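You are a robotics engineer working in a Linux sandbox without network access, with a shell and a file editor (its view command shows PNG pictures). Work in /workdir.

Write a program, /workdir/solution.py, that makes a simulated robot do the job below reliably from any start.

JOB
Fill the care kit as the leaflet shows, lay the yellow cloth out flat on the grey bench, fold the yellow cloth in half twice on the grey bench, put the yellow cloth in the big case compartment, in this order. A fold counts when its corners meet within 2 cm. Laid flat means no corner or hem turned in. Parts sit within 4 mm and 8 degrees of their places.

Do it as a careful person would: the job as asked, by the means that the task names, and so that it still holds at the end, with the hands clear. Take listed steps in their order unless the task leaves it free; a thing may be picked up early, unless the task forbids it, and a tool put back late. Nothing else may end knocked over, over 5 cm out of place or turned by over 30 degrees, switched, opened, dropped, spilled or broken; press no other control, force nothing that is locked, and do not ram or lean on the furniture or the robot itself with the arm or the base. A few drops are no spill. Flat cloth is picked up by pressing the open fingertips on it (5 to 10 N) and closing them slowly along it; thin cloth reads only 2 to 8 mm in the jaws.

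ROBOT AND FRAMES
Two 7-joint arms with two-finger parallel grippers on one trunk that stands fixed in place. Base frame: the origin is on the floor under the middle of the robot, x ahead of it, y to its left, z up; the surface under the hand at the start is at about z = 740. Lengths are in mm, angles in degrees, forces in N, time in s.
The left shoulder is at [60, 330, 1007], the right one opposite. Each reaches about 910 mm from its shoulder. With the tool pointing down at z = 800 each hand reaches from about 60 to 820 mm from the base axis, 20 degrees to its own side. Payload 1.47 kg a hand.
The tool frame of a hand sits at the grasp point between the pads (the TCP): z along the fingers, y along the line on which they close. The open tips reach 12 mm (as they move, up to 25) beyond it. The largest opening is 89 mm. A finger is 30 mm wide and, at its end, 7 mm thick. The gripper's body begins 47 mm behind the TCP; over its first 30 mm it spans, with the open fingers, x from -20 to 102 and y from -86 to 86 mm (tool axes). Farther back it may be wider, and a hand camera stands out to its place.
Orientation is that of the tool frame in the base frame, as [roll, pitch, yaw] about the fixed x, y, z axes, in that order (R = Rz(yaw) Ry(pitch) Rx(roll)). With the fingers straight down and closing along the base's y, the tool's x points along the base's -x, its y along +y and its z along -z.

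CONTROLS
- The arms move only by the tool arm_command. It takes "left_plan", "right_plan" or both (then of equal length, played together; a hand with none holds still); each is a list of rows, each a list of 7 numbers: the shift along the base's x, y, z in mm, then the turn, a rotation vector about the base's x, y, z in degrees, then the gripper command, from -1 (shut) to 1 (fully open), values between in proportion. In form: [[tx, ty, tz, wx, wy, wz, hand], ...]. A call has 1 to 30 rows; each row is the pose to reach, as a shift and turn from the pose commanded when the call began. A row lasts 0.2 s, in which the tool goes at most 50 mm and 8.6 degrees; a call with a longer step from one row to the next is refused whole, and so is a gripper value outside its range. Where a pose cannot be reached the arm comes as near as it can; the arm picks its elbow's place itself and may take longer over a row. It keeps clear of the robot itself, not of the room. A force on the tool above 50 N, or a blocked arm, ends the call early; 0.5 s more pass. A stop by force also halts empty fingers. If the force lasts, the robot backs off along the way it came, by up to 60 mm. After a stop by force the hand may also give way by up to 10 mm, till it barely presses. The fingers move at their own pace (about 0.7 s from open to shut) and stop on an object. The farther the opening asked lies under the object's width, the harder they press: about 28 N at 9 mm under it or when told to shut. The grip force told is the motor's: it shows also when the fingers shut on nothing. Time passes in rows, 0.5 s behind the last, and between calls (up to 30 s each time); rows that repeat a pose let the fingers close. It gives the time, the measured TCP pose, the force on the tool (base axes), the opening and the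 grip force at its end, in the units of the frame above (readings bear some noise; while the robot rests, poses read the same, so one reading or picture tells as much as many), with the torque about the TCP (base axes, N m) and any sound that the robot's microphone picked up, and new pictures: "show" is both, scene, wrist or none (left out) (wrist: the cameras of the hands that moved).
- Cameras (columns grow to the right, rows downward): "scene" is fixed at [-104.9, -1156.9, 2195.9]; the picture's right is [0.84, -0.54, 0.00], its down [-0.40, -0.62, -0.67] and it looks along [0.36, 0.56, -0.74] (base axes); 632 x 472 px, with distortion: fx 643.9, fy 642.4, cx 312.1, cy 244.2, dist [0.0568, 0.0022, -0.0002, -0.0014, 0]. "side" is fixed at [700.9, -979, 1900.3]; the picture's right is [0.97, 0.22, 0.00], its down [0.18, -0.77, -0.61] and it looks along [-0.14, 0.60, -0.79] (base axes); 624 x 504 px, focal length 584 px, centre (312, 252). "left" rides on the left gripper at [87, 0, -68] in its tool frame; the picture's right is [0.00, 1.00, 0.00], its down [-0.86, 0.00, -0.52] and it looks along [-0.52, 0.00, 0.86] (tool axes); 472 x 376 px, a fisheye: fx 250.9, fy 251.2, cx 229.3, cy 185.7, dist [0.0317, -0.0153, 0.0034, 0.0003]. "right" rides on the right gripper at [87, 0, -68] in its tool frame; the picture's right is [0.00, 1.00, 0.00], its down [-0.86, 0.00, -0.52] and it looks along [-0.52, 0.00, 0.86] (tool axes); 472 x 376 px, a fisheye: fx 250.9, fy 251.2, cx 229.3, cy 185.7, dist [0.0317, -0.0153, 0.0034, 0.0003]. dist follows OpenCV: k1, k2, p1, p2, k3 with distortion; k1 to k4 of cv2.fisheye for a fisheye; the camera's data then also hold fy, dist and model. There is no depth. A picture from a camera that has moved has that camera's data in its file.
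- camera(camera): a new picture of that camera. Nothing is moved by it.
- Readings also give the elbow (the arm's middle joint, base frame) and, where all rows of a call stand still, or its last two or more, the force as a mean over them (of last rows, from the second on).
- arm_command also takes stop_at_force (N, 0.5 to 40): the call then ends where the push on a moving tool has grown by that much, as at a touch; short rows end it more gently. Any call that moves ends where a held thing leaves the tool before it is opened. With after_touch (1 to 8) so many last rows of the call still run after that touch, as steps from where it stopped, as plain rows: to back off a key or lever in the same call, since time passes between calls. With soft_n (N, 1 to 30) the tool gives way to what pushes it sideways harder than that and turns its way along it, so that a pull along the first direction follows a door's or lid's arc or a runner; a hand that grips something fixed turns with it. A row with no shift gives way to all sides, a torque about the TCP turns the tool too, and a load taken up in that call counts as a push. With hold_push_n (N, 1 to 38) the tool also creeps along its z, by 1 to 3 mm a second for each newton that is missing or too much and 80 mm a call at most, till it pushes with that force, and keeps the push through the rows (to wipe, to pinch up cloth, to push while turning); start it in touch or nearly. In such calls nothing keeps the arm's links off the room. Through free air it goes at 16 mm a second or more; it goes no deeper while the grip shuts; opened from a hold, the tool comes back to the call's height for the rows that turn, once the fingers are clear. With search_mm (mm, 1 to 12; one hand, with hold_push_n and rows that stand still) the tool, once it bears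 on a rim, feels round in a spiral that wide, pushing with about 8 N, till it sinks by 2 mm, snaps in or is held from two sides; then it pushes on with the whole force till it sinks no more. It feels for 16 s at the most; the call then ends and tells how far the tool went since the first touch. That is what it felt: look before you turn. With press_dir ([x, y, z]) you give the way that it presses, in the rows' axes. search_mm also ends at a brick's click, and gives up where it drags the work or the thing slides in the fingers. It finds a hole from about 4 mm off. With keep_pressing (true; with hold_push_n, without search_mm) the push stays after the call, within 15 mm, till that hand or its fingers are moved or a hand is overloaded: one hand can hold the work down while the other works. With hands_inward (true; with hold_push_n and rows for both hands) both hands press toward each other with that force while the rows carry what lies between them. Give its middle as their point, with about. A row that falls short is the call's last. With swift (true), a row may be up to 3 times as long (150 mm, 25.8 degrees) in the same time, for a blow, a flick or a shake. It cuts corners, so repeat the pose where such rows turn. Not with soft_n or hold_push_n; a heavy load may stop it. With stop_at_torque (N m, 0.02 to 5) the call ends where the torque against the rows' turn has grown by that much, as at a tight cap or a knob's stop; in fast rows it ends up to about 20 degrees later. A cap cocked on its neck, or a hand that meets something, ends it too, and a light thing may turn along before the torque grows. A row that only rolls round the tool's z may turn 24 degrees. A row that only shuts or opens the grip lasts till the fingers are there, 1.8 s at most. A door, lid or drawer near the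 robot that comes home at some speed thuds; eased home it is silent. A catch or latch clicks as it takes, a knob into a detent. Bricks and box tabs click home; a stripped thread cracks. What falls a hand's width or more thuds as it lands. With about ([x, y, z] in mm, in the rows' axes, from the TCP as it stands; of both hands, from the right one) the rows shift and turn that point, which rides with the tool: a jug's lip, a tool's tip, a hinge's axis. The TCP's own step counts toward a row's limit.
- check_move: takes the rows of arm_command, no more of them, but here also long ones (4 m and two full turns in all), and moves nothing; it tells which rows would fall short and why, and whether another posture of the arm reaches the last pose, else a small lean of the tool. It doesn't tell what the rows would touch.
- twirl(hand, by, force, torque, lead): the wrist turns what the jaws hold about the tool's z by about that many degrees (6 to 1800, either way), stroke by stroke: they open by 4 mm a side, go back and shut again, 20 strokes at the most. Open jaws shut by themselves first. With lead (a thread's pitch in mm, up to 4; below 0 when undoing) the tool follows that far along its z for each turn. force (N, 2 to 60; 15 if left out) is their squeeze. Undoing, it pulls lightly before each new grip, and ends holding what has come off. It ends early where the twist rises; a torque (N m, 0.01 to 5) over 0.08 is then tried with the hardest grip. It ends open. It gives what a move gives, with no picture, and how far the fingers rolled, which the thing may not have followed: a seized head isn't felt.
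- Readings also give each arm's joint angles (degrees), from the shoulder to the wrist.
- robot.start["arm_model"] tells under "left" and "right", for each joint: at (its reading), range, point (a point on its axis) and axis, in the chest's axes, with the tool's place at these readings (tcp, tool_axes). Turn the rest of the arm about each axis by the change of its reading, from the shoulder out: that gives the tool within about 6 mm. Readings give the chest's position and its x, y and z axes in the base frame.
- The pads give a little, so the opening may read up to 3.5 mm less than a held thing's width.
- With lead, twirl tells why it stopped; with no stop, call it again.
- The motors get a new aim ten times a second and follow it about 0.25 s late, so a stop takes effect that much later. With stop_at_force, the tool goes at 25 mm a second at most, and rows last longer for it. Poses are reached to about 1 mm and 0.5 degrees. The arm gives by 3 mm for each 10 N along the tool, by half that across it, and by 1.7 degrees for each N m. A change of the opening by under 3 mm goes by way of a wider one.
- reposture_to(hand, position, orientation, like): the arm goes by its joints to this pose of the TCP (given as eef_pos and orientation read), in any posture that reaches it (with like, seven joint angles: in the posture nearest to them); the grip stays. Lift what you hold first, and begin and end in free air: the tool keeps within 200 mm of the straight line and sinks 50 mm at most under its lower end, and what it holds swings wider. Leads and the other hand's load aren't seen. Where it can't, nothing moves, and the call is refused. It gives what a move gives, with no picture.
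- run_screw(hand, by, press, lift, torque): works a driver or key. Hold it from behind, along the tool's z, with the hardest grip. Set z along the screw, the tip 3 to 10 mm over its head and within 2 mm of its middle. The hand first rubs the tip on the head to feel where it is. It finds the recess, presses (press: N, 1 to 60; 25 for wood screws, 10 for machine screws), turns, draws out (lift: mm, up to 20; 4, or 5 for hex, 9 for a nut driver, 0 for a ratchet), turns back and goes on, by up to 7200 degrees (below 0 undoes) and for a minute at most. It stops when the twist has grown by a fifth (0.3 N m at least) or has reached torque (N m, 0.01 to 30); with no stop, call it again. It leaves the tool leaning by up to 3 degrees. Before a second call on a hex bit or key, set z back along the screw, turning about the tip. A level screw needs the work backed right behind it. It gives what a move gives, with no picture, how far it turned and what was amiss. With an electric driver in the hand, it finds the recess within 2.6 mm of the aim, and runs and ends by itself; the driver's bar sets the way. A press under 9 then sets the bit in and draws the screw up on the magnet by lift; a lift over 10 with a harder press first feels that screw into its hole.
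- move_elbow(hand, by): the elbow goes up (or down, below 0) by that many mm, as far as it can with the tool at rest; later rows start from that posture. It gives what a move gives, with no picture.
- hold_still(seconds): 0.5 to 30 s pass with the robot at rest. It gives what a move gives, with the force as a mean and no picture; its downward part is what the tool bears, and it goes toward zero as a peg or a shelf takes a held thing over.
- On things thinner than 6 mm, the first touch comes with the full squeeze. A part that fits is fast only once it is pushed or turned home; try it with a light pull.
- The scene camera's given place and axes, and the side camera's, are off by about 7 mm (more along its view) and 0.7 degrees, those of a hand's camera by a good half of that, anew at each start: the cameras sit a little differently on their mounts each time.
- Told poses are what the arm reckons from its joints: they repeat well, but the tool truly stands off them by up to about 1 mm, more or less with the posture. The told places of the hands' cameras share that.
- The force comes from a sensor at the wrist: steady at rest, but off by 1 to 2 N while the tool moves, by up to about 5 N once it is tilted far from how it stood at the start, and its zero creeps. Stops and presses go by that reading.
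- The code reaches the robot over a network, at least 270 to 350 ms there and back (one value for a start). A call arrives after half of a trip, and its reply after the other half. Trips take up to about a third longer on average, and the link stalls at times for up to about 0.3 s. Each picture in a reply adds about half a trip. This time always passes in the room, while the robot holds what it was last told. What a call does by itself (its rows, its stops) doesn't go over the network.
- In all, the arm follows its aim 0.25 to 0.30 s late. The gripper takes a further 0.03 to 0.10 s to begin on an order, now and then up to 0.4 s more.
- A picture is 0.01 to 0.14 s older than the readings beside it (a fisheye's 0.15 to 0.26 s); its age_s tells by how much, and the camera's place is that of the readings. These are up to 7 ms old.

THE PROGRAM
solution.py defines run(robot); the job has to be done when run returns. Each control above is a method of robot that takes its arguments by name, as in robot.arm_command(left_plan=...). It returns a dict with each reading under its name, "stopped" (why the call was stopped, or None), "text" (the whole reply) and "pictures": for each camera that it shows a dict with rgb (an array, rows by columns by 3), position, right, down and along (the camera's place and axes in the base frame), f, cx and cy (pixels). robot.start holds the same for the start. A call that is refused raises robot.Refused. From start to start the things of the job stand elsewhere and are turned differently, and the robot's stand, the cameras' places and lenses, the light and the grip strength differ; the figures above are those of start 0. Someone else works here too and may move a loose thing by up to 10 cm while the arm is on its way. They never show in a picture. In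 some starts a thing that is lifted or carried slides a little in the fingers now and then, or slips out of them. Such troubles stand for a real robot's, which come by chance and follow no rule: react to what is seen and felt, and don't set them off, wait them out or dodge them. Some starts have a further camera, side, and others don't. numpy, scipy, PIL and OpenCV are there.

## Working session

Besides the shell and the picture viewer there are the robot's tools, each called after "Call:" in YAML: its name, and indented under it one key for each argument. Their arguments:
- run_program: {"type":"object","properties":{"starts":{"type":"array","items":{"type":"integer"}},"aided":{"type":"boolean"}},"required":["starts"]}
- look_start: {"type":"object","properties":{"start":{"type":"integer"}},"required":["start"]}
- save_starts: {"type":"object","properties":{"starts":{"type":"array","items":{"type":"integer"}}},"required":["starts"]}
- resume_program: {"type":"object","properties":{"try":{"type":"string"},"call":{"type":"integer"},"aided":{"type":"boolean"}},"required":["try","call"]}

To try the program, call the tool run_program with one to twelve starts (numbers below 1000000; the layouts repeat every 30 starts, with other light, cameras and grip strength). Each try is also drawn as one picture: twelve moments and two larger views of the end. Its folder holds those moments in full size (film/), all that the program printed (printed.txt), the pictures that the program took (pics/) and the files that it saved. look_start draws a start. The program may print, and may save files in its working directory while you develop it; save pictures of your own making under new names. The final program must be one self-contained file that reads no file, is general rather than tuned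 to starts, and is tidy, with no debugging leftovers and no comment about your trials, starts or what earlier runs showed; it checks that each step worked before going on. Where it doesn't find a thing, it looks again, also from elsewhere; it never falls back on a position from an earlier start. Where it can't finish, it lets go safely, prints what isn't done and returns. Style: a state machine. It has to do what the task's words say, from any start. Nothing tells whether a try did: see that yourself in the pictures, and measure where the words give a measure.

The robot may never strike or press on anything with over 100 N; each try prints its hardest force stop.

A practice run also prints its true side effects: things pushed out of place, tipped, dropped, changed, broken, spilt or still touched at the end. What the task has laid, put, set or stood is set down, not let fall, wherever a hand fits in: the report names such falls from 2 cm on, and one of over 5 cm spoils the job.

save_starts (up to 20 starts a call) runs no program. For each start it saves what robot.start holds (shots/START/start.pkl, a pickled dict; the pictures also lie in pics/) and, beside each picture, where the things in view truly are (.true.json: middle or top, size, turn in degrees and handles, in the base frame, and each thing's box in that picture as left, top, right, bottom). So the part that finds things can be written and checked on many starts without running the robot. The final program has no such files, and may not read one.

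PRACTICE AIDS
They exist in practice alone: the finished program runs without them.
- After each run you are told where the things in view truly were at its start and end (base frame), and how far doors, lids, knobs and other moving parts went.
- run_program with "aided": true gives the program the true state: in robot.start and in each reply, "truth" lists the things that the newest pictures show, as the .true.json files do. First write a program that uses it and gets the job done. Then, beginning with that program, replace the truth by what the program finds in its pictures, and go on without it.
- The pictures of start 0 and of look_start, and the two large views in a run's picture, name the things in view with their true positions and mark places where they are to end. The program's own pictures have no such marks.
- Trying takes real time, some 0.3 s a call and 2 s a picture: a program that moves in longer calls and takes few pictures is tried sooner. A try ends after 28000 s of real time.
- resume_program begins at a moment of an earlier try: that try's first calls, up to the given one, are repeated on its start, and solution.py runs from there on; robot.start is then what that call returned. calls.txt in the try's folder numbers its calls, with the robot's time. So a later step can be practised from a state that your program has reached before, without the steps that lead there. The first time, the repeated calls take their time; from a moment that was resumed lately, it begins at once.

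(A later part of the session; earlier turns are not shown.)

```bash
cd /workdir && cat src/i_cloth.py
```

```text
# ------------------------------------------------------ ways of handling cloth

SIDE_OF = {"left": 1, "right": -1}
AHEAD, LEFTWARD = vec(1, 0), vec(0, 1)
PINCH = 40.0


def behind_tips(tips, opening=0.0):
    """The tool's pose that brings the fingertips to a pose."""
    return tips @ Pose([0, 0, -tip_reach(opening)])


def overhead(x, y):
    return eye((x, y - 45, BENCH_Z), 270, 430, 20)


def abreast(middle, half, across, yaws, lean=(0.0, 0.0)):
    """The poses of two shut hands whose fingertips lie to both sides of a middle, on a line with that bearing."""
    return {hand: behind_tips(Pose(vec(middle) + vec(toward(across), 0) * half * side, down(yaws[hand], lean)))
            for hand, side in SIDE_OF.items()}


def wheeled(poses, middle, yaws):
    """The way on which two shut hands come abreast round a new middle and to these yaws, keeping their distance."""
    left, right = (poses[hand]([0, 0, tip_reach(0)]) for hand in HANDS)
    before = {hand: yaw_and_lean(poses[hand].axes)[0] for hand in HANDS}
    across = bearing(left - right)
    return [abreast((left + right) / 2 * (1 - f) + f * vec(middle), norm(left - right) / 2, across + f * wrap(90 - across),
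                    {hand: before[hand] + f * wrap(yaws[hand] - before[hand]) for hand in HANDS}) for f in np.linspace(0, 1, 5)]


def legs(way):
    return {hand: [poses[hand] for poses in way] for hand in way[0]}


class ClothWorker(KitStates):
    """The ways of seeing, pressing, pinching and carrying the cloth that its states share."""

    def __init__(self, robot):
        super().__init__(robot)
        self.cloth = self.rooms = self.front = self.brink = self.zone = self.plan = self.goal = self.open_end = None
        self.folds, self.covers, self.tried = 0, [], []
        self.random = np.random.default_rng(0)

    def outline(self, view, z):
        on_bench = lambda place: self.front - 80 < place[0] < self.front + 850 and self.brink - 1350 < place[1] < self.brink + 80
        view.hide(self.leaflet(Leaflet.CORNERS))
        self.hide_parts(view)
        return Outline(view, z, on_bench)

    def see_cloth(self, place, z):
        """Measures the cloth from two places over it; None if it is not near that place."""
        self.arms.asked["left"], cloth = FULLY_OPEN, None
        for _ in range(3):
            y = place[1]
            x = next((x for x in np.arange(max(place[0] + 60, 450), 430, -20) if self.reaches("left", overhead(x, y))), 450)
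            poses = sorted([overhead(x, y), overhead(x - 150, y)], key=lambda pose: norm(pose.place - self.arms.place("left")))
            outlines = [self.outline(view, z) for view in self.look("left", poses)]
            if len(outlines) < 2 or not all(outline.area for outline in outlines):
                break
            cloth = Cloth(*outlines)
            if norm(cloth.middle - place) < (90 if cloth.whole else 15):
                break
            place = cloth.middle
        return cloth

    def reaches(self, hand, pose):
        return 22 < self.arms.model[hand].twist(*pose) < 338 and self.rooms[hand].reaches(pose)

    def fits(self, hand, tips, opening):
        """Whether a hand can come down with its fingertips to that pose."""
        room, pose = self.rooms[hand], behind_tips(tips, opening)
        clear = room.snug.clearance(pose(hand_points(opening)[1])).min() > 8
        return clear and self.reaches(hand, pose) and self.reaches(hand, pose.raised(80))

    def ways_onto(self, hand, place, direction, opening, turns=(0, 180, -12, 12, 168, 192)):
        """The fingertip poses, the best first, in which a hand can stand astride a line through that place."""
        spots = [Pose(vec(place, BENCH_Z), down(bearing(direction) + more)) for more in turns]
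        return [spot for spot in spots if self.fits(hand, spot, opening)]

    def way_in(self, spots, opening):
        """How two hands come over their spots: they turn their wrists while they are far apart."""
        x, y, _ = np.mean([spot.place for spot in spots.values()], 0)
        wide = {hand: Pose([min(x, 520), y + 175 * SIDE_OF[hand], BENCH_Z + 170], spots[hand].axes) for hand in HANDS}
        return wide, {hand: behind_tips(spots[hand], opening).raised(80) for hand in HANDS}

    def fit_together(self, spots, opening):
        wide, over = self.way_in(spots, opening)
        way = [[Pose(wide[hand].place * (1 - f) + over[hand].place * f, over[hand].axes) for hand in HANDS] for f in (0.5, 0.75, 1)]
        return (all(self.reaches(hand, wide[hand]) for hand in HANDS) and
                all(gap_between(left, opening, right, opening) > 12 for left, right in way))

    def can_go(self, way):
        """Whether two shut hands can go a way together without meeting or winding a wrist right round."""
        for hand, poses in legs(way).items():
            twists = [self.arms.model[hand].twist(*pose) for pose in poses]
            if abs(np.diff(twists)).max() > 180 or not all(self.reaches(hand, pose) for pose in poses):
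                return False
        return all(gap_between(poses["left"], 0, poses["right"], 0) > 8 for poses in way)

    def come_down(self, spots, opening, check=False):
        """Sets the fingertips of one hand or both just over their spots. With check, it first makes sure
        from close by that the cloth lies as it was seen."""
        arms = self.arms
        for hand in spots:
            arms.asked[hand] = opening
        if len(spots) == 2:
            wide, over = self.way_in(spots, opening)
            arms.go(**{hand: [(wide[hand].place, None), wide[hand], over[hand]] for hand in HANDS})
        else:
            for hand, spot in spots.items():
                self.travel(hand, behind_tips(spot, opening).raised(80))
        if check:
            view = self.view("left")
            view.hide(arms.pose("right")(np.vstack(hand_points(opening))))
            if self.cloth.strays_from(self.outline(view, self.cloth.z)) > 5:
                raise Trouble("the cloth is no longer where it was seen")
        arms.go(**{hand: [behind_tips(spot, opening).raised(25)] for hand, spot in spots.items()})
        arms.go(**{hand: [behind_tips(spot, opening).raised(3)] for hand, spot in spots.items()}, step=11)

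    def press(self, hands, force, opening, shifts=None, spin=0.0, pace=6.0):
        """Presses the fingertips on the cloth, and meanwhile brings them to an opening, shifts and spins them."""
        arms, plans = self.arms, {}
        shifts = shifts or {hand: np.zeros(2) for hand in hands}
        count = int(np.clip(max(max(norm(shifts[hand]) / pace, abs(opening - arms.asked[hand]) / 8) for hand in hands) + abs(spin) / 7, 2, 25))
        for hand in hands:
            first, plans[hand + "_plan"] = arms.asked[hand], []
            for f in np.clip(np.arange(-3, count + 2) / count, 0, 1):
                arms.asked[hand] = first + f * (opening - first)
                plans[hand + "_plan"].append([*map(float, vec(f * shifts[hand], 0, 0, 0, f * spin)), arms.grip_value(hand)])
        arms.call("arm_command", hold_push_n=force, **plans)

    def lift(self, hands, by):
        self.arms.move(**{hand: [self.arms.pose(hand).raised(by)] for hand in hands}, step=12)

    def holds_cloth(self, hand):
        return self.arms.asked[hand] == 0 and self.arms.opening(hand) > 0.9

    def pinch(self, spots, force, check=False):
        """Picks the cloth up at these spots."""
        self.come_down(spots, PINCH, check)
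        self.press(spots, force, 0)
        self.lift(spots, 22)
        empty = [hand for hand in spots if not self.holds_cloth(hand)]
        if empty:
            self.tried += [spots[hand].place[:2] for hand in empty]
            self.arms.go(**{hand: [self.arms.pose(hand).raised(-14)] for hand in spots}, step=12)
            self.unpinch(list(spots))
            raise Trouble(f"the {empty[0]} hand did not get hold of the cloth")

    def unpinch(self, hands, shift=(0.0, 0.0)):
        """Opens the fingers on the bench, which spreads what they held."""
        self.press(hands, 4, 50, {hand: vec(shift) for hand in hands})
        self.lift(hands, 40)

    def slide(self, place, yaw, opening, shift, spin):
        """Pushes the folded cloth along under the left hand's fingertips."""
        self.come_down({"left": Pose(vec(place, self.cloth.z - 3), down(yaw))}, opening, check=True)
        self.press(["left"], 4, opening, {"left": shift}, spin, pace=15)
        self.lift(["left"], 45)

    def lead(self, *stations, **options):
        """Takes the left hand's shut fingertips through stations: a place and a lean toward the right."""
        self.arms.go(left=[behind_tips(Pose(station[:3], down(180, -LEFTWARD * station[3]))) for station in stations], **options)

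    def scoop(self, x):
        """Takes the end of the cloth that hangs over the bench's left edge between the fingers; returns the
        fingertips' station."""
        arms, tool = self.arms, down(180, -LEFTWARD * 55)
        upward = tool[:, 1] * np.sign(tool[2, 1])

        def lower_tip_at(out, up, opening=80.0):
            return behind_tips(Pose(vec(x, self.brink + out, BENCH_Z + up) + upward * opening / 2, tool), opening)

        arms.asked["left"] = 80.0
        arms.go(left=[lower_tip_at(75, 90), lower_tip_at(75, -20)])
        arms.go(left=[lower_tip_at(60, -43), lower_tip_at(16, -43)], step=14)
        arms.go(left=[lower_tip_at(4, -43), lower_tip_at(4, 0)], step=5, stop_at_force=8)
        rows, place = [], arms.place("left")
        for arms.asked["left"] in (70, 60, 50, 40, 30, 20, 10, 0, 0, 0, 0):
            rows.append([*map(float, lower_tip_at(4, 0, arms.asked["left"]).place - place), 0, 0, 0, arms.grip_value("left")])
        arms.call("arm_command", left_plan=rows)
        if not self.holds_cloth("left"):
            raise Trouble("the fingers did not close on the cloth's end")
        return vec(arms.pose("left")([0, 0, tip_reach(0)]), 55)

    def rest_right_hand(self, y=40):
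        place = self.arms.place("right")
        rest = vec(400, self.board.place[1] + y, 1000)
        if norm(place - rest) > 10:
            self.arms.go(right=[(vec(place[0], place[1] - 60, max(place[2], BENCH_Z + 150)), None), (rest, None)])


# ----------------------------------------------------------- states: the cloth

class ClothStates(ClothWorker):
    """Each state does one step and returns the next state; judge_cloth checks what came of it."""

    def measure_bench(self):
        """Learns from the case how the left camera sits, finds the bench's front and left edges,
        and chooses where the cloth is to be laid out."""
        self.arms.asked["left"] = FULLY_OPEN
        self.arms.go(right=[(self.arms.place("right") * [1, 1, 0] + 1000 * UP, None), (vec(330, self.case.place[1] - 310, 1000), None)])
        self.rooms = {hand: self.room(hand) for hand in HANDS}
        sights = [eye(self.case([0, y, 0]), yaw, height, slant) for y, yaw, height, slant in
                  ((20, 270, 230, 45), (60, 230, 300, 40), (60, 255, 200, 52), (110, 250, 280, 50), (150, 225, 220, 55))]
        views = self.look("left", [sight for sight in sights if self.reaches("left", sight)][:3])
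        for view in views:
            self.hide_parts(view)
        if not views or fit_to_edges(Case(), self.case, views, near(self.case, 0.5, 0.05), (10, 5, 3, 2), remount=True)[1] < 0.5:
            raise Trouble("the left camera does not see the case")
        place = vec(420, self.case.place[1] + 690)
        for _ in range(3):
            view, = self.look("left", [overhead(*place)])
            to_front, to_brink = bench_end(view, place + [30, -50], -AHEAD), bench_end(view, place - [0, 100], LEFTWARD)
            if to_front and to_brink and 200 < to_brink < 280:
                self.front, self.brink = place[0] + 30 - to_front, place[1] - 100 + to_brink
                self.zone = self.choose_zone()
                return self.find_cloth
            place[1] += to_brink - 240 if to_brink else 150
        raise Trouble("the bench's edges are not in sight")

    def choose_zone(self):
        """The place for the middle of the laid cloth: beside the board, with its corners in reach of both hands."""
        for y, x in product(self.board.place[1] + [420, 400, 380], np.arange(min(self.front + 246, 526), self.front + 165, -8)):
            if self.fits("right", Pose([x + 154, y - 145, BENCH_Z], down(135)), 50):
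                break
        return vec(x, y)

    def find_cloth(self):
        for y in (self.zone[1] + 130, self.brink - 150, self.zone[1] - 200, self.zone[1] - 450):
            self.rest_right_hand(min(40, y - self.board.place[1] - 330))
            self.cloth = self.see_cloth(vec(520, y), BENCH_Z + 2)
            if self.cloth:
                self.goal = self.cloth.middle
                return self.judge_cloth if self.folds else self.choose_step
        raise Trouble("the cloth is not in sight")

    def judge_cloth(self):
        """Looks at the cloth where the last step should have left it."""
        self.rest_right_hand()
        self.cloth = self.see_cloth(self.goal, BENCH_Z + (2, 4, 7)[self.folds])
        return self.choose_step if self.cloth else self.find_cloth

    def choose_step(self):
        """Goes on if the cloth's outline shows that the steps so far have worked, else back to laying it out."""
        cloth = self.cloth
        unseen = 25 * (cloth.points[:, 1].max() > self.brink - 5)
        if self.folds == 2 and cloth.measures(SIDE / 2, SIDE / 2, unseen):
            return self.turn_packet
        if self.folds and cloth.measures(SIDE, SIDE / 2, unseen):
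            self.folds = 1
            return self.slide_strip
        self.folds = 0
        if cloth.lies_flat():
            return self.fold_once
        self.covers.append(cloth.cover)
        gains = len(self.covers) < 3 or cloth.cover > self.covers[-3] + 0.02 or (len(self.covers) < 5 and cloth.cover > 0.93)
        if cloth.is_spread() and gains:
            return self.smooth_cloth
        return self.choose_corners

    def choose_corners(self):
        """Picks the two tips that are most like the ends of one hem, and a way to get both in hand."""
        doubt = {tip: self.random.uniform(0.9, 1) * 0.7 ** sum(norm(place - tip.place[:2]) < 60 for place in self.tried)
                 for tip in self.cloth.tips}
        hems = sorted(((worth * doubt[a] * doubt[b], a, b, behind) for worth, a, b, behind in self.cloth.hems()), key=lambda hem: -hem[0])
        plans = [(0.004, None, self.gather_cloth)]
        for worth, left, right, behind in hems[:4]:
            plans.append((worth, self.plan_pair({"left": (left, int(not behind)), "right": (right, int(behind))}), self.lay_out))
            fetch = (self.plan_fetch(right, self.zone - [max(left.place[0] - 680, 0), 130]) or self.plan_fetch(left, self.zone + [40, 130]))
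            plans.append((worth * (0.6 if self.cloth.cover < 0.65 else 0.2), fetch, self.fetch_corner))
        _, self.plan, state = max(plans[:1] + [plan for plan in plans if plan[1]], key=lambda plan: plan[0])
        return state

    def plan_pair(self, ends):
        """Where both hands can pinch the ends of a hem, the way on which they then come abreast, their yaws there,
        and the direction along x in which they lead the cloth."""
        for pair in product(*(self.ways_onto(hand, *tip.pinch_place(hem), PINCH) for hand, (tip, hem) in ends.items())):
            spots = dict(zip(HANDS, pair))
            yaws = {hand: yaw_and_lean(spots[hand].axes)[0] - bearing(tip.sides[hem]) - 90 * SIDE_OF[hand] for hand, (tip, hem) in ends.items()}
            way = wheeled({hand: behind_tips(spots[hand]).raised(70) for hand in HANDS}, vec(430, self.zone[1], BENCH_Z + 110), yaws)
            if self.fit_together(spots, PINCH) and self.can_go(way):
                return spots, way, yaws, 1 if ends["right"][1] else -1
        return None

    def plan_fetch(self, tip, aim):
        """Where the left hand can pinch a tip, and the shift that brings that to an aim."""
        shift = vec(max(aim[0], self.front + 50), aim[1]) - tip.place[:2]
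        ways = [way for hem in np.argsort(tip.runs) for way in self.ways_onto("left", *tip.pinch_place(hem), PINCH)]
        return (ways[0], unit(shift) * min(norm(shift), 330), tip.outward) if ways and norm(shift) > 60 else None

    def gather_cloth(self):
        """With no corners to take, has some outer part of the cloth drawn out."""
        for direction in map(toward, self.random.uniform(0, 360, 20)):
            place = self.cloth.points[np.argmax(self.cloth.points @ direction)]
            self.plan = self.plan_fetch(Tip(place, -np.array([direction] * 2), np.zeros(1), 0, 0), self.zone + 150 * direction)
            if self.plan:
                return self.fetch_corner
        raise Trouble("no part of the cloth can be taken")

    def fetch_corner(self):
        """Draws a corner along the bench with the left hand, to where it can be taken for laying out."""
        spot, shift, outward = self.plan
        self.pinch({"left": spot}, 7)
        self.arms.go(left=[(vec(spot.place[:2] + shift, BENCH_Z + z), None) for z in (35, 29)], step=25)
        self.unpinch(["left"], 15 * outward)
        self.goal, self.covers, self.tried = self.cloth.middle + shift / 2, [], []
        return self.judge_cloth

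    def lay_out(self):
        """Takes two corners, pulls the hem between them straight, shakes the cloth out below it
        and draws it out over the bench, with the same side up as before."""
        arms, (spots, way, yaws, lead), (x, y) = self.arms, self.plan, self.zone
        self.tried += [spot.place[:2] for spot in spots.values()]
        self.pinch(spots, 7)
        arms.go(**legs(way), step=30, wait=1)
        arms.move(**legs([abreast(vec(430, y + 30, BENCH_Z + 110), 200, 90, yaws)]), step=5, stop_at_force=1.5)
        half = (arms.place("left")[1] - arms.place("right")[1]) / 2 - 3
        y, end = y + max(half - 140, 0), x + 109 * lead
        arms.go(**legs([abreast(vec(400, y, BENCH_Z + 330), half, 90, yaws)]), step=35)
        self.shake()
        stations = [abreast(vec(end - lead * back, y, BENCH_Z + up), half, 90, yaws, AHEAD * lean * (lead < 0))
                    for back, up, lean in ((320, 315, 35), (310, 285, 35), (255, 240, 35), (0, 5, 0))]
        arms.go(**legs(stations[:1]), step=30, wait=3)
        arms.go(**legs(stations[1:]), step=28, wait=1)
        self.unpinch(HANDS, 25 * lead * AHEAD)
        self.goal, self.covers = vec(x, y), []
        self.tried = [arms.place(hand)[:2] for hand in HANDS]
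        return self.judge_cloth

    def shake(self):
        rows = [[ahead, 0, 0, 0, 0, 0, -1] for ahead in (60, -60) * 4 + (0, 0)]
        if self.arms.call("arm_command", left_plan=rows, right_plan=rows, swift=True)["stopped"]:
            raise Trouble("the cloth could not be shaken out")

    def smooth_cloth(self):
        """Strokes the two corners that lie most too close together out to where a flat cloth has them."""
        corners = self.cloth.outermost()
        middle = corners.mean(0)
        first = bearing(sum(toward(bearing(corner - middle) - 90 * k) for k, corner in enumerate(corners)))
        first += np.clip(wrap(45 - first, 90), -3, 3)
        outwards = np.array([toward(first + 90 * k) for k in range(4)])
        aims = middle + np.clip(self.zone - middle, -10, 10) + outwards * (SIDE + 6) / np.sqrt(2)
        lacks = {(a, b): (norm(aims[a] - aims[b]) - norm(corners[a] - corners[b])) * self.random.uniform(0.7, 1)
                 for a, b in permutations(range(4), 2) if unit(corners[a] - corners[b])[1] > 0.4}
        for pair in sorted(lacks, key=lacks.get, reverse=True):
            ways = [self.ways_onto(hand, corners[k] - 25 * outwards[k], -outwards[k], 24, (0, 180, -25, 25)) for hand, k in zip(HANDS, pair)]
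            for spots in (dict(zip(HANDS, both)) for both in product(*ways)):
                if self.fit_together(spots, 50):
                    self.come_down(spots, 24)
                    self.press(HANDS, 3, 50, {hand: aims[k] - corners[k] for hand, k in zip(HANDS, pair)})
                    self.lift(HANDS, 40)
                    self.goal = middle
                    return self.judge_cloth
        return self.choose_corners

    def fold_x(self):
        return max(self.front + 98, 350)

    def fold_once(self):
        """Lifts the cloth by its middle line, so that its halves hang together, and lays them down."""
        arms, (middle, across, length, _) = self.arms, self.cloth.frame(LEFTWARD)
        yaws = {"left": 270, "right": 90}
        spots = {hand: Pose(vec(middle + side * across * (length / 2 - 18), BENCH_Z), down(yaws[hand] + bearing(across) - 90))
                 for hand, side in SIDE_OF.items()}
        if not all(self.fits(hand, spots[hand], PINCH) for hand in HANDS):
            return self.choose_corners
        self.pinch(spots, 5, check=True)
        x, y, top = self.fold_x() + 75, self.zone[1], BENCH_Z + 137
        arms.go(**{hand: [(vec(arms.place(hand)[:2], top + 45), None)] for hand in HANDS}, step=25)
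        arms.go(**legs(wheeled({hand: arms.pose(hand) for hand in HANDS}, vec(x - 177, y, top + 20), yaws)), step=30, wait=3)
        stations = ((-177, top + 8, 0), (-162, top - 12, 0), (-50, BENCH_Z + 25, 20), (0, BENCH_Z + 5.5, 25))
        arms.go(**legs([abreast((x + ahead, y, z), length / 2 - 18, 90, yaws, -AHEAD * lean) for ahead, z, lean in stations]), step=18, wait=1)
        arms.set_fingers({hand: 16 for hand in HANDS})
        arms.go(**{hand: [arms.pose(hand) @ Pose([0, 0, -40])] for hand in HANDS}, step=12)
        self.goal, self.folds = vec(x - 75, y), 1
        return self.judge_cloth

    def slide_strip(self):
        """Slides the once folded cloth till one end hangs over the bench's left edge."""
        middle, along, length, _ = self.cloth.frame(self.cloth.long_way(LEFTWARD))
        end, aim, askew = middle + along * (SIDE - length / 2), vec(self.fold_x(), self.brink + 30), wrap(90 - bearing(along))
        if (abs(aim - end) < [15, 8]).all() and abs(askew) < 4:
            return self.fold_again
        self.slide(end - 52 * along, 270 - askew, 80, aim - 52 * LEFTWARD - end + 52 * along, askew)
        self.goal = aim - [0, SIDE / 2]
        return self.judge_cloth

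    def fold_again(self):
        """Takes the overhanging end and brings it over, in an arc, on to the other end."""
        arms, (middle, along, length, _) = self.arms, self.cloth.frame(LEFTWARD)
        end, other_end = middle + along * (SIDE - length / 2), middle - along * length / 2
        first = self.scoop(end[0] - along[0] * (end[1] - self.brink))
        last = vec(other_end + along * (end[1] - self.brink + 11), BENCH_Z + 12, -38)
        arc = np.radians(np.linspace(15, 180, 12))
        stations = first + np.outer((1 - np.cos(arc)) / 2, last - first) + np.outer(np.sin(arc), [0, 0, 115, 0])
        stations[:, 3] = np.interp(arc, [0, np.pi], [first[3], last[3]])
        self.lead(*stations[:6], step=22)
        self.lead(*stations[6:], step=15, wait=1)
        arms.set_fingers({"left": 10})
        arms.go(left=[(arms.place("left") + away, None) for away in ([0, -35, 8], [0, -45, 60])], step=10)
        self.goal, self.folds, self.open_end = other_end + along * SIDE / 4, 2, -along
        return self.judge_cloth

    def turn_packet(self):
        """Turns the twice folded cloth on the bench till the end with its four hems hangs over the edge."""
        middle, self.open_end, length, _ = self.cloth.frame(self.open_end)
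        middle = middle + self.open_end * (SIDE / 2 - length) / 2
        aim, spin = vec(self.fold_x(), self.brink + 34 - SIDE / 4), wrap(-bearing(self.open_end)) + 90
        if (abs(aim - middle) < [15, 8]).all() and abs(spin) < 5:
            return self.carry_packet
        self.slide(middle, 270 - spin, 70, aim - middle, spin)
        self.goal, self.open_end = aim, LEFTWARD
        return self.judge_cloth

    def carry_packet(self):
        """Takes the folded cloth by its hems, lets it hang into the big compartment and lays it down there."""
        arms, aside = self.arms, 18
        arms.go(right=[(vec(330, self.case.place[1] - 310, 1000), None)])
        x, y, z, lean = self.scoop(self.cloth.frame(LEFTWARD)[0][0] + aside)
        self.lead((x, y - 14, z + 60, lean), (x, y - 64, z + 160, lean), step=20, wait=2)
        stations = [vec(self.case([aside, y, z]), lean) for y, z, lean in
                    ((240, 148, 55), (0, 143, 55), (-14, 115, 55), (-2, 90, 55), (91, 18, 42), (117, -4, 32), (119, -12, 28))]
        self.lead(*stations[:2], step=35, wait=4)
        self.lead(*stations[2:], step=12, wait=1)
        arms.set_fingers({"left": 14})
        arms.go(left=[(arms.place("left") + away, None) for away in ([0, 22, 22], [0, 35, 80])], step=10)
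        return self.check_case

    def check_case(self):
        """Looks whether the cloth lies folded in the big compartment."""
        self.travel("left", PARKED["left"])
        self.arms.asked["right"] = FULLY_OPEN
        views = self.look("right", [eye(self.case([x, 63, -20]), 150, 270, 20) for x in (-50, 40)])
        self.cloth = Cloth(*(self.outline(view, BENCH_Z + 24) for view in views))
        if self.cloth.measures(SIDE / 2, SIDE / 2):
            print("The job is done.")
        return None

    def recover(self):
        """Lays down what is still held, brings the hands clear and looks anew."""
        if self.zone is None:
            return self.recover_kit()
        arms = self.arms
        if arms.place("left")[2] < BENCH_Z + 60 and arms.place("left")[1] > self.brink - 20 and arms.tool("left")[1, 2] < -0.5:
            arms.set_fingers({"left": 80})
            arms.move(left=[(arms.place("left") + away, None) for away in ([0, 0, -20], [0, 70, -20], [0, 70, 100])], step=20)
        holding = [hand for hand in HANDS if self.holds_cloth(hand)]
        if holding:
            shift = np.clip(self.zone[0] + 110 - max(arms.place(hand)[0] for hand in holding), -200, 300)
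            arms.move(**{hand: [(vec(arms.place(hand)[:2] + [shift, 0], BENCH_Z + 30), None)] for hand in holding}, step=25)
            self.unpinch(holding)
        arms.move(**{hand: [(vec(arms.place(hand)[:2], max(arms.place(hand)[2], BENCH_Z + 140)), None)] for hand in HANDS})
        return self.find_cloth

    def give_up(self, state):
        print("Not done:", state)
```

```bash
cd /workdir && cat src/f_cloth.py src/g_worker.py src/z_run.py
```

```text
# --------------------------------------------------------------------- cloth

SIDE = 312.0


def cross(a, b):
    return a[..., 0] * b[..., 1] - a[..., 1] * b[..., 0]


def left_of(direction):
    return vec(-direction[1], direction[0])


def fit_line(points):
    """A point on the line that fits these points best, and its direction, from the first toward the last."""
    x, y, *middle = cv2.fitLine(np.float32(points), cv2.DIST_HUBER, 0.8, 0.01, 0.01).ravel()
    return vec(middle), vec(x, y) * np.sign(vec(x, y) @ (points[-1] - points[0]) + 1e-9)


def meeting(one, other):
    """Where two lines meet."""
    return one[0] + one[1] * cross(other[0] - one[0], other[1]) / (cross(one[1], other[1]) + 1e-9)


@dataclass(eq=False)
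class Tip:
    """A pointed place of the cloth's outline: the directions in which the outline runs back and on from it, how far
    it runs straight those ways, how far along the outline it lies, and its score for being like a bare corner."""
    place: np.ndarray
    sides: np.ndarray
    runs: np.ndarray
    along: int
    score: float

    @property
    def merit(self):
        return 1 / (1 + np.exp(-self.score))

    @property
    def outward(self):
        return -unit(self.sides.sum(0))

    def pinch_place(self, hem):
        """Where fingers take this tip, and the direction of the pleat that they raise there. One ply buckles
        readily only along its weave, so the pleat runs along a side; a narrow tip has more plies and is straddled."""
        along, other = self.sides[hem], self.sides[1 - hem]
        if along @ other > 0.4:
            return self.place[:2] - 24 * self.outward, -self.outward
        return self.place[:2] + (31 * other + 16 * along) / abs(cross(along, other)), along


class Outline:
    """The cloth's outline in one view, cast on a level: points 1 mm apart that run anticlockwise."""

    def __init__(self, view, z, region):
        self.view, self.eye, self.z, self.area = view, view.pose().place, z, 0.0
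        yellow = cv2.resize(view.share_of("yellow", 25) * view.clear, None, fx=3, fy=3, interpolation=cv2.INTER_CUBIC)
        yellow = cv2.morphologyEx(np.uint8(yellow > 0.5), cv2.MORPH_OPEN, np.ones((4, 4), np.uint8))
        for contour in cv2.findContours(yellow, cv2.RETR_EXTERNAL, cv2.CHAIN_APPROX_NONE)[0]:
            points = view.on_level((contour[:, 0] - 1) / 3, z)[:, :2]
            area = cv2.contourArea(np.float32(points), True)
            if abs(area) > max(self.area, 4000) and region(points.mean(0)):
                self.area, self.points = abs(area), points[::int(np.sign(area))]
        if self.area:
            points = ndimage.gaussian_filter1d(self.points, 2, axis=0, mode="wrap")
            along = vec(0, np.cumsum(norm(np.diff(points, axis=0))))
            self.points = np.c_[tuple(np.interp(np.arange(along[-1]), along, column) for column in points.T)]
            margin = cv2.erode(view.clear, np.ones((7, 7)), borderValue=0)
            self.seen = sample(margin, view.project(np.insert(self.points, 2, z, axis=1))) > 0.99

    def shading(self, place, sides):
        """How unevenly the cloth is lit in the angle between two sides, as it is where it is creased."""
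        pixels = self.view.project(np.insert(place + np.mgrid[5:26:2, 5:26:2].reshape(2, -1).T @ sides, 2, self.z, axis=1))
        light = sample(self.view.hsv, pixels)[:, 2]
        return np.clip(light.std() / light.mean(), 0.01, 0.3)

    def tips(self):
        """The outline's pointed places, scored by their angle, their sharpness and their smoothness."""
        back, ahead = (np.roll(self.points, -15 * way, 0) - np.roll(self.points, -3 * way, 0) for way in (-1, 1))
        angles = np.degrees(np.arctan2(cross(ahead, back), np.sum(ahead * back, -1))) % 360
        angles += 4 * norm(np.roll(self.points, 3, 0) - np.roll(self.points, -3, 0))
        found = []
        for k in np.flatnonzero((angles == ndimage.minimum_filter1d(angles, 25, mode="wrap")) & (angles < 175)):
            steps = [(k + way * np.arange(4, 70)) % len(self.points) for way in (-1, 1)]
            lines = [fit_line(self.points[side[:17]]) for side in steps]
            place, sides = meeting(*lines), np.array([direction for _, direction in lines])
            angle = angle_between(*sides)
            blunt = norm(self.points - place).min() * np.tan(np.radians(angle / 2))
            if blunt < 14 and angle > 25 and self.seen[np.hstack(steps)[np.r_[:10, 66:76]]].all():
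                runs = [np.argmax(vec(abs(cross(self.points[side] - point, direction)) > 1.2 + np.arange(66) / 20, 1))
                        for side, (point, direction) in zip(steps, lines)]
                score = np.interp(angle, [60, 80, 90, 170], [0.7, 0, 0, -7]) - 0.55 * blunt - np.log(2.5 * self.shading(place, sides))
                found.append(Tip(place, sides, vec(runs), k, score))
        return found


class Cloth:
    """The cloth as two views show it."""

    def __init__(self, one, other):
        self.z, self.cover = one.z, min(one.area, other.area) / SIDE ** 2
        self.points = np.vstack([outline.points[outline.seen] for outline in (one, other)])
        self.middle = np.vstack([one.points, other.points]).mean(0)
        self.girth, self.whole = len(one.points), min(one.seen.mean(), other.seen.mean()) > 0.93
        self.tips = sorted(self.matched_tips(one, other), key=lambda tip: -tip.merit)
        self.fit_sides()

    def matched_tips(self, one, other):
        """The tips that both views show. Their parallax gives their height; a raised one is seldom a corner."""
        others, base = other.tips(), other.eye[:2] - one.eye[:2]
        for tip in one.tips():
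            for twin in others:
                shift = tip.place - twin.place
                parallax = shift @ unit(base)
                if abs(cross(unit(base), shift)) < 7 and -7 < parallax < 45 and tip.outward @ twin.outward > 0.8:
                    share = max(parallax, 0) / (norm(base) + parallax)
                    place = vec(tip.place, self.z) + share * (one.eye - vec(tip.place, self.z))
                    score = (tip.score + twin.score) / 2 - 0.24 * np.clip(parallax, -1, 8)
                    yield Tip(place, unit(tip.sides + twin.sides), tip.runs + twin.runs, tip.along, score)
                    break

    def fit_sides(self):
        """Fits four straight sides to the outline. They give corners (anticlockwise) and lengths; ragged tells
        how far the outline strays from them, and clipped how far it stays short of a corner."""
        self.corners = np.float64(cv2.boxPoints(cv2.minAreaRect(np.float32(self.points))))
        for reach in (25, 10, 5):
            sides, lines = np.roll(self.corners, -1, 0) - self.corners, []
            for corner, side in zip(self.corners, sides):
                along = (self.points - corner) @ side / (side @ side)
                close = (abs(cross(unit(side), self.points - corner)) < reach) & (abs(along - 0.5) < 0.46)
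                lines.append(fit_line(self.points[close]) if close.sum() > 40 else (corner, unit(side)))
            self.corners = np.array([meeting(lines[k - 1], lines[k]) for k in range(4)])
        self.lengths = norm(np.roll(self.corners, -1, 0) - self.corners)
        self.ragged = np.min([abs(cross(direction, self.points - point)) for point, direction in lines], 0).max()
        self.clipped = max(norm(self.points - corner).min() for corner in self.corners)

    def frame(self, direction):
        """The middle of the four corners, the axis between two sides that runs nearest to a direction,
        and the cloth's length along that axis and across it."""
        halves = (self.corners + np.roll(self.corners, -1, 0)) / 2
        axes = halves - np.roll(halves, 2, 0)
        k = np.argmax(unit(axes) @ direction)
        return self.corners.mean(0), unit(axes[k]), norm(axes[k]), norm(axes[k - 1])

    def long_way(self, direction):
        """The direction of the longest side, the way round that is nearer to the given one."""
        side = unit(np.roll(self.corners, -1, 0) - self.corners)[np.argmax(self.lengths)]
        return side * np.sign(side @ direction)

    def strays_from(self, outline):
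        """How far another outline runs from this one."""
        if not outline.area or not outline.seen.any():
            return np.inf
        return np.median(norm(outline.points[outline.seen][::5, None] - self.points).min(1))

    def lies_flat(self):
        diagonals = norm(self.corners[:2] - self.corners[2:])
        return self.lengths.min() > SIDE - 9 and np.ptp(diagonals) < 12 and self.ragged < 6 and self.clipped < 7

    def measures(self, length, width, unseen=0.0):
        """Whether the outline is that of a neat fold of this size, of which so much may hang out of sight."""
        over = np.sort(self.lengths) - [width, width, length, length]
        return -14 - unseen < over.min() and over.max() < 9 and self.ragged < 10 + unseen / 3

    def is_spread(self):
        """Whether the outline is that of the whole square, short only by what wrinkles take up."""
        diagonals = norm(self.corners[:2] - self.corners[2:])
        return self.cover > 0.74 and 245 < self.lengths.min() and self.lengths.max() < SIDE + 20 and np.ptp(diagonals) < 70

    def outermost(self):
        """The points of the outline that lie farthest out toward the four corners."""
        return self.points[np.argmax(self.points @ (self.corners - self.corners.mean(0)).T, 0)]

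    def hems(self):
        """Pairs of tips that may be the ends of one hem, for the left and the right hand: what each is worth,
        and whether the cloth lies on the robot's side of the hem."""
        for left, right in permutations(self.tips[:6], 2):
            span, way = (left.place - right.place)[:2], wrap(left.along - right.along, self.girth)
            if 80 < norm(span) < SIDE + 25 and unit(span)[1] > -0.1:
                likely = np.interp(abs(way), [70, 110, 290, 335, 365], [0.1, 1, 1, 0.6, 0.1]) * np.interp(norm(span), [316, 326], [1, 0.1])
                yield left.merit * right.merit * likely * (0.7 + 0.3 * unit(span)[1]), left, right, way > 0


def bench_end(view, start, outward):
    """How far the bench goes on from a place along a direction; None if the view shows no edge there."""
    points = start + np.arange(400.0)[:, None, None] * outward + np.c_[-90:91:6] * left_of(outward)
    pixels = view.project(np.insert(points, 2, BENCH_Z, axis=2))
    bare = sample(cv2.erode(view.clear * (view.share_of("yellow") < 0.1), np.ones((13, 13))), pixels) > 0.99
    change = norm(ndimage.gaussian_filter1d(sample(view.rgb, pixels), 2, axis=0, order=1))
    steps = np.ma.median(np.ma.array(change, mask=~bare), axis=1).filled(0) * (bare.sum(1) > 6)
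    peaks = np.flatnonzero((steps == ndimage.maximum_filter1d(steps, 11)) & (steps > 11))
    return next((k - 3.0 for k in peaks if 5 < k < 395), None)


# -------------------------------------------------------------------- worker

def eye(target, yaw, height, slant):
    """The tool pose from which a hand's camera sees a target from that height, slanting along the yaw."""
    axes = down(yaw, toward(yaw) * (slant - 31))
    camera = vec(target) + vec(-toward(yaw) * height * np.tan(np.radians(slant - 8)), height)
    return Pose(camera - axes @ [87, 0, -68], axes)


PARKED = {"left": Pose([400, 330, 1050], down(270)), "right": Pose([400, -400, 1050], down(90))}


class Worker:
    """What the robot knows of the bench, and the ways of looking and moving that all states share."""

    def __init__(self, robot):
        self.arms = Arms(robot)
        self.cameras = {hand: Camera() for hand in HANDS}
        self.case = self.board = self.leaflet = None
        self.furniture = Ground()
        self.loose = {}
        self.seated = []
        self.move = self.in_hand = None

    def standing(self):
        """The parts that are not in a hand, with their poses."""
        return {**self.loose, **{part: self.case @ part.seat() for part in self.seated}}

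    def room(self, hand="right", without=None):
        ground = self.furniture
        for part, pose in self.standing().items():
            if part is not without:
                ground = ground.with_points(pose(part.shell))
        return Room(ground, self.arms.model[hand])

    def view(self, hand):
        picture = self.arms.call("camera", camera=hand)["pictures"][hand]
        return View(picture, self.cameras[hand], self.arms.pose(hand), self.arms.opening(hand))

    def look(self, hand, poses):
        """Views from those of the poses that the arm reaches."""
        views, room = [], self.room(hand)
        for pose in poses:
            if room.reaches(pose):
                self.travel(hand, pose, room)
                views.append(self.view(hand))
        return views

    def travel(self, hand, goal, room=None):
        """Goes to a pose, rising on the way as far as the hand and its load need to clear everything."""
        arms, ground = self.arms, (room or self.room(hand)).wide
        points = np.vstack(hand_points(arms.opening(hand), arms.asked[hand]))
        if self.in_hand and self.in_hand[0] == hand:
            points = np.vstack([points, self.in_hand[1](self.move.part.rims)])
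        first = arms.present_pose(hand)
        change = arms.wound_pose(hand, *goal, first) - first
        count = int(max(norm(change[:3]) / 30, (abs(change[3]) + norm(change[4:])) / 7.5)) + 2
        poses = [Pose(pose[:3], down(pose[3], pose[4:])) for pose in np.linspace(first, first + change, count)]
        lack = np.array([14 - ground.clearance(pose(points)).min() for pose in poses])
        lifts = np.max(lack - 25 * np.maximum(abs(np.arange(count) - np.c_[:count]) - 1, 0), 1, initial=0)
        arms.go(**{hand: [pose.raised(lift) for pose, lift in zip(poses, lifts)][int(lifts[0] == 0):] + [goal]})

    def feel_along(self, hand, goal, force=4.0, step=2.5):
        """Goes slowly to a pose, or till the hand meets something; returns how far it then is from it."""
        self.arms.move(**{hand: [goal]}, step=step, stop_at_force=force)
        return norm(self.arms.place(hand) - goal.place)

    def back_off(self, hand, by):
        self.arms.go(**{hand: [self.arms.pose(hand) @ Pose([0, 0, -by])]}, step=20)

    def rise(self, hand, by):
        self.arms.go(**{hand: [self.arms.pose(hand).raised(by)]}, step=20)


# ------------------------------------------------------------ the state machine

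def run(robot):
    job = ClothStates(robot)
    state, visits, troubles = job.get_ready, Counter(), Counter()
    while state:
        visits[state.__name__] += 1
        if visits[state.__name__] > 40 or max(troubles.values(), default=0) >= 8:
            return job.give_up(state.__name__)
        try:
            state = state()
        except Trouble as trouble:
            print(f"{state.__name__}: {trouble}")
            troubles[str(trouble)] += 1
            state = job.recover
```

```bash
cd /workdir && cat src/a_geometry.py src/b_motion.py
```

```text
import time
from collections import Counter
from dataclasses import dataclass
from itertools import permutations, product

import cv2
import numpy as np
from scipy import ndimage, optimize
from scipy.spatial.transform import Rotation

# Lengths are in mm, angles in degrees, forces in N; places are in the base frame.
BENCH_Z = 740.0
HANDS = ("left", "right")
UP = np.array([0.0, 0.0, 1.0])
FULLY_OPEN = 88.8
HOVER_Z = BENCH_Z + 140


class Trouble(Exception):
    """A step did not work; the state that began it decides what comes next."""


# ------------------------------------------------------------------ geometry

def vec(*parts):
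    return np.hstack(parts).astype(float)


def norm(v):
    return np.linalg.norm(v, axis=-1)


def unit(v):
    v = np.asarray(v, float)
    return v / np.maximum(norm(v), 1e-9)[..., None]


def turn(rotation_vector):
    return Rotation.from_rotvec(rotation_vector, degrees=True).as_matrix()


def turn_vector(matrix):
    return Rotation.from_matrix(matrix).as_rotvec(degrees=True)


def swing(a, b):
    """The shortest turn that takes direction a to direction b."""
    axis = np.cross(a, b)
    return turn(unit(axis) * np.degrees(np.arctan2(norm(axis), np.dot(a, b))))


def angle_between(a, b):
    return np.degrees(np.arccos(np.clip(np.sum(unit(a) * unit(b), axis=-1), -1, 1)))


def bearing(v):
    return np.degrees(np.arctan2(v[1], v[0]))


def toward(angle):
    return np.array([np.cos(np.radians(angle)), np.sin(np.radians(angle))])


def wrap(angle, period=360.0):
    return (angle + period / 2) % period - period / 2


def down(yaw, lean=(0.0, 0.0)):
    """Tool axes with the fingers down. The camera rides on the side opposite to the yaw's
    direction; the fingertips are swung along the level vector lean by its length in degrees."""
    return turn([lean[1], -lean[0], 0]) @ turn([0, 0, yaw]) @ np.diag([-1.0, 1.0, -1.0])


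def yaw_and_lean(axes):
    lean = swing(-UP, axes[:, 2])
    about = turn_vector(lean)
    return bearing(-(lean.T @ axes)[:, 0]), np.array([-about[1], about[0]])


class Pose:
    """A place with axes; pose(points) takes a thing's own points to the frame in which it stands."""

    def __init__(self, place=(0, 0, 0), axes=np.eye(3)):
        self.place, self.axes = np.array(place, float), np.array(axes, float)

    def __call__(self, points):
        return np.asarray(points, float) @ self.axes.T + self.place

    def __matmul__(self, other):
        return Pose(self(other.place), self.axes @ other.axes)

    def __iter__(self):
        return iter((self.place, self.axes))

    def own(self, points):
        return (np.asarray(points, float) - self.place) @ self.axes

    def inverse(self):
        return Pose(self.own([0, 0, 0]), self.axes.T)

    def raised(self, by):
        return Pose(self.place + by * UP, self.axes)

    def moved(self, change):
        """Shifted by change[:3] and turned about its place by the rotation vector change[3:]."""
        return Pose(self.place + change[:3], turn(change[3:]) @ self.axes)


def level_pose(x, y, z, yaw):
    return Pose([x, y, z], turn([0, 0, yaw]))


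def tip_reach(opening):
    """How far the fingertips stand out beyond the TCP."""
    return float(np.interp(opening, [0, 15, 30, 50, 70, 89], [25.0, 25.5, 25.1, 23.2, 19.1, 12.5]))


# ---------------------------------------------------------------------- arms

class ArmModel:
    """Kinematics of one arm, to tell beforehand what it can reach."""

    def __init__(self, start, hand):
        model = start["arm_model"][hand]
        chest, axes = np.array(start["chest position"]), np.array(start["chest axes"]).T
        self.at = np.array(model["at"])
        self.low, self.high = np.array(model["range"]).T
        self.points = chest + np.array(model["point"]) @ axes.T
        self.axes = np.array(model["axis"]) @ axes.T
        self.tcp = chest + axes @ model["tcp"]
        self.tool = axes @ np.array(model["tool_axes"]).T
        self.shoulder = self.points[0]
        self.side = 1.0 if hand == "left" else -1.0

    def forward(self, joints):
        """The TCP, the tool's axes, and each joint's point and axis."""
        total, shift, points, axes = np.eye(3), np.zeros(3), [], []
        for point, axis, own in zip(self.points, self.axes, turn(self.axes * (joints - self.at)[:, None])):
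            points.append(total @ point + shift)
            axes.append(total @ axis)
            total = total @ own
            shift = points[-1] - total @ point
        return total @ self.tcp + shift, total @ self.tool, np.array(points), np.array(axes)

    def solve(self, place, tool, joints, margin=4.0):
        """Joint angles near the given ones for a pose, with the elbow kept up; None if out of reach."""
        joints = np.array(joints, float)
        for _ in range(40):
            tcp, now, points, axes = self.forward(joints)
            miss = vec((place - tcp) / 5, turn_vector(tool @ now.T))
            if norm(miss) < 0.2:
                return joints
            jacobian = np.vstack([np.cross(axes, tcp - points).T * np.radians(1) / 5, axes.T])
            inverse = jacobian.T @ np.linalg.inv(jacobian @ jacobian.T + 0.02 * np.eye(6))
            step = inverse @ miss
            joints = np.clip(joints + step * min(1.0, 20 / np.abs(step).max()), self.low + margin, self.high - margin)
        return None

    def heading(self, place):
        return bearing(place[:2] - self.shoulder[:2])

    def twist(self, place, tool):
        """How far the last joint is wound at a pose; it cannot pass from 360 on to 0."""
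        return (yaw_and_lean(tool)[0] - self.heading(place - 247 * tool[:, 2])) % 360

    def posture(self, place, tool):
        """The elbow-up posture for a pose, or None."""
        seed = [-self.side * self.heading(place - 247 * tool[:, 2]), 10, 0, 100, 0, 70,
                self.side * np.clip(self.twist(place, tool) - 180, -165, 165)]
        return self.solve(place, tool, seed)

    def links(self, place, tool):
        """Points along the arm from its elbow to its wrist, at a pose; None if that is out of reach."""
        joints = self.posture(place, tool)
        if joints is None or joints[5] < 20:
            return None
        elbow, forearm, wrist = self.forward(joints)[2][3:6]
        return np.vstack([np.linspace(elbow, forearm, 8), np.linspace(forearm, wrist, 4)])


class Arms:
    """Moves the hands through absolute poses and keeps the newest readings."""

    def __init__(self, robot):
        self.robot = robot
        self.readings = robot.start
        self.model = {hand: ArmModel(robot.start, hand) for hand in HANDS}
        self.asked = {hand: FULLY_OPEN if self.opening(hand) > 85 else 0.0 for hand in HANDS}

    def place(self, hand):
        return np.array(self.readings[hand + "_eef_pos"], float)

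    def tool(self, hand):
        return Rotation.from_euler("xyz", self.readings[hand + "_orientation"], degrees=True).as_matrix()

    def pose(self, hand):
        return Pose(self.place(hand), self.tool(hand))

    def opening(self, hand):
        return self.readings[hand + "_width"]

    def force(self, hand):
        return np.array(self.readings[hand + "_force"], float)

    def joints(self, hand):
        return np.array(self.readings[hand + "_joint angles"], float)

    def call(self, control, **arguments):
        try:
            reply = getattr(self.robot, control)(**arguments)
        except self.robot.Refused as refusal:
            raise Trouble(f"{control} was refused: {refusal}")
        if "left_eef_pos" in reply:
            self.readings = reply
        return reply

    def grip_value(self, hand):
        return float(np.clip(2 * self.asked[hand] / FULLY_OPEN - 1, -1, 1))

    def present_pose(self, hand):
        """Place, yaw and lean, the yaw counted as the last joint is wound."""
        model, place, tool = self.model[hand], self.place(hand), self.tool(hand)
        yaw, lean = yaw_and_lean(tool)
        wound = model.heading(place - 247 * tool[:, 2]) + 180 + model.side * self.joints(hand)[6]
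        return vec(place, wound + wrap(yaw - wound), lean)

    def wound_pose(self, hand, place, tool, before):
        """The same for a pose to come: the yaw is wound so that the last joint stays in its range."""
        if tool is None:
            return vec(place, before[3:])
        yaw, lean = yaw_and_lean(tool)
        heading = self.model[hand].heading(np.asarray(place) - 247 * tool[:, 2])
        near = before[3] + wrap(yaw - before[3])
        return vec(place, near if -12 < near - heading < 372 else heading + (yaw - heading) % 360, lean)

    def move(self, step=45.0, wait=0, turn_step=8.0, **options):
        """Takes left and/or right through lists of (place, tool axes or None), leg by leg together.
        Returns why it stopped early, or None."""
        legs = {hand: options.pop(hand) for hand in HANDS if hand in options}
        poses = {hand: [self.present_pose(hand)] for hand in legs}
        for leg in zip(*legs.values()):
            ends = {hand: self.wound_pose(hand, *goal, poses[hand][-1]) for hand, goal in zip(legs, leg)}
            changes = [ends[hand] - poses[hand][-1] for hand in legs]
            count = int(np.ceil(max(max(norm(c[:3]) / step, (abs(c[3]) + norm(c[4:])) / turn_step, 1) for c in changes)))
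            for hand in legs:
                poses[hand] += list(np.linspace(poses[hand][-1], ends[hand], count + 1)[1:])
        todo = {hand: poses[hand][1:] + poses[hand][-1:] * wait for hand in legs}
        while any(todo.values()):
            plans = {hand: self.rows_for(hand, todo[hand][:30]) for hand in legs}
            count = min(len(rows) for rows in plans.values())
            reply = self.call("arm_command", **{hand + "_plan": plans[hand][:count] for hand in legs}, **options)
            if reply["stopped"]:
                return reply["stopped"]
            for hand in legs:
                if norm(self.place(hand) - todo[hand][count - 1][:3]) > 12 or f"{hand} hand out of reach" in reply["text"]:
                    return f"the {hand} hand fell short"
                todo[hand] = todo[hand][count:]
        return None

    def rows_for(self, hand, poses):
        place, tool, yaw = self.place(hand), self.tool(hand), self.present_pose(hand)[3]
        rows = []
        for pose in poses:
            if abs(pose[3] - yaw) > 165:
                break
            rows.append([*map(float, pose[:3] - place), *map(float, turn_vector(down(pose[3], pose[4:]) @ tool.T)),
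                         self.grip_value(hand)])
        return rows

    def go(self, **legs_and_options):
        """Like move, for ways that have to be gone to their end."""
        stopped = self.move(**legs_and_options)
        if stopped:
            raise Trouble(stopped)

    def set_fingers(self, openings, steps=1, lead_in=0, **options):
        """Brings the fingers of some hands to these openings in some even steps, with the arms at rest."""
        plans = {}
        for hand, opening in openings.items():
            first = self.asked[hand] if self.asked[hand] > self.opening(hand) - 2 else self.opening(hand)
            plans[hand + "_plan"] = [[0] * 6 + [self.grip_value(hand)]] * lead_in
            for self.asked[hand] in np.linspace(first, opening, steps + 1)[1:]:
                plans[hand + "_plan"].append([0] * 6 + [self.grip_value(hand)])
            plans[hand + "_plan"].append([0] * 6 + [self.grip_value(hand)])
        return self.call("arm_command", **plans, **options)

    def reposture(self, hand, place, tool):
        """Brings an arm into its elbow-up posture; both ends have to lie in free air."""
        like = self.model[hand].posture(place, tool)
        if like is None:
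            raise Trouble(f"the {hand} arm has no posture for {np.round(place)}")
        self.call("reposture_to", hand=hand, position=list(map(float, place)), like=list(map(float, like)),
                  orientation=list(map(float, Rotation.from_matrix(tool).as_euler("xyz", degrees=True))))
```

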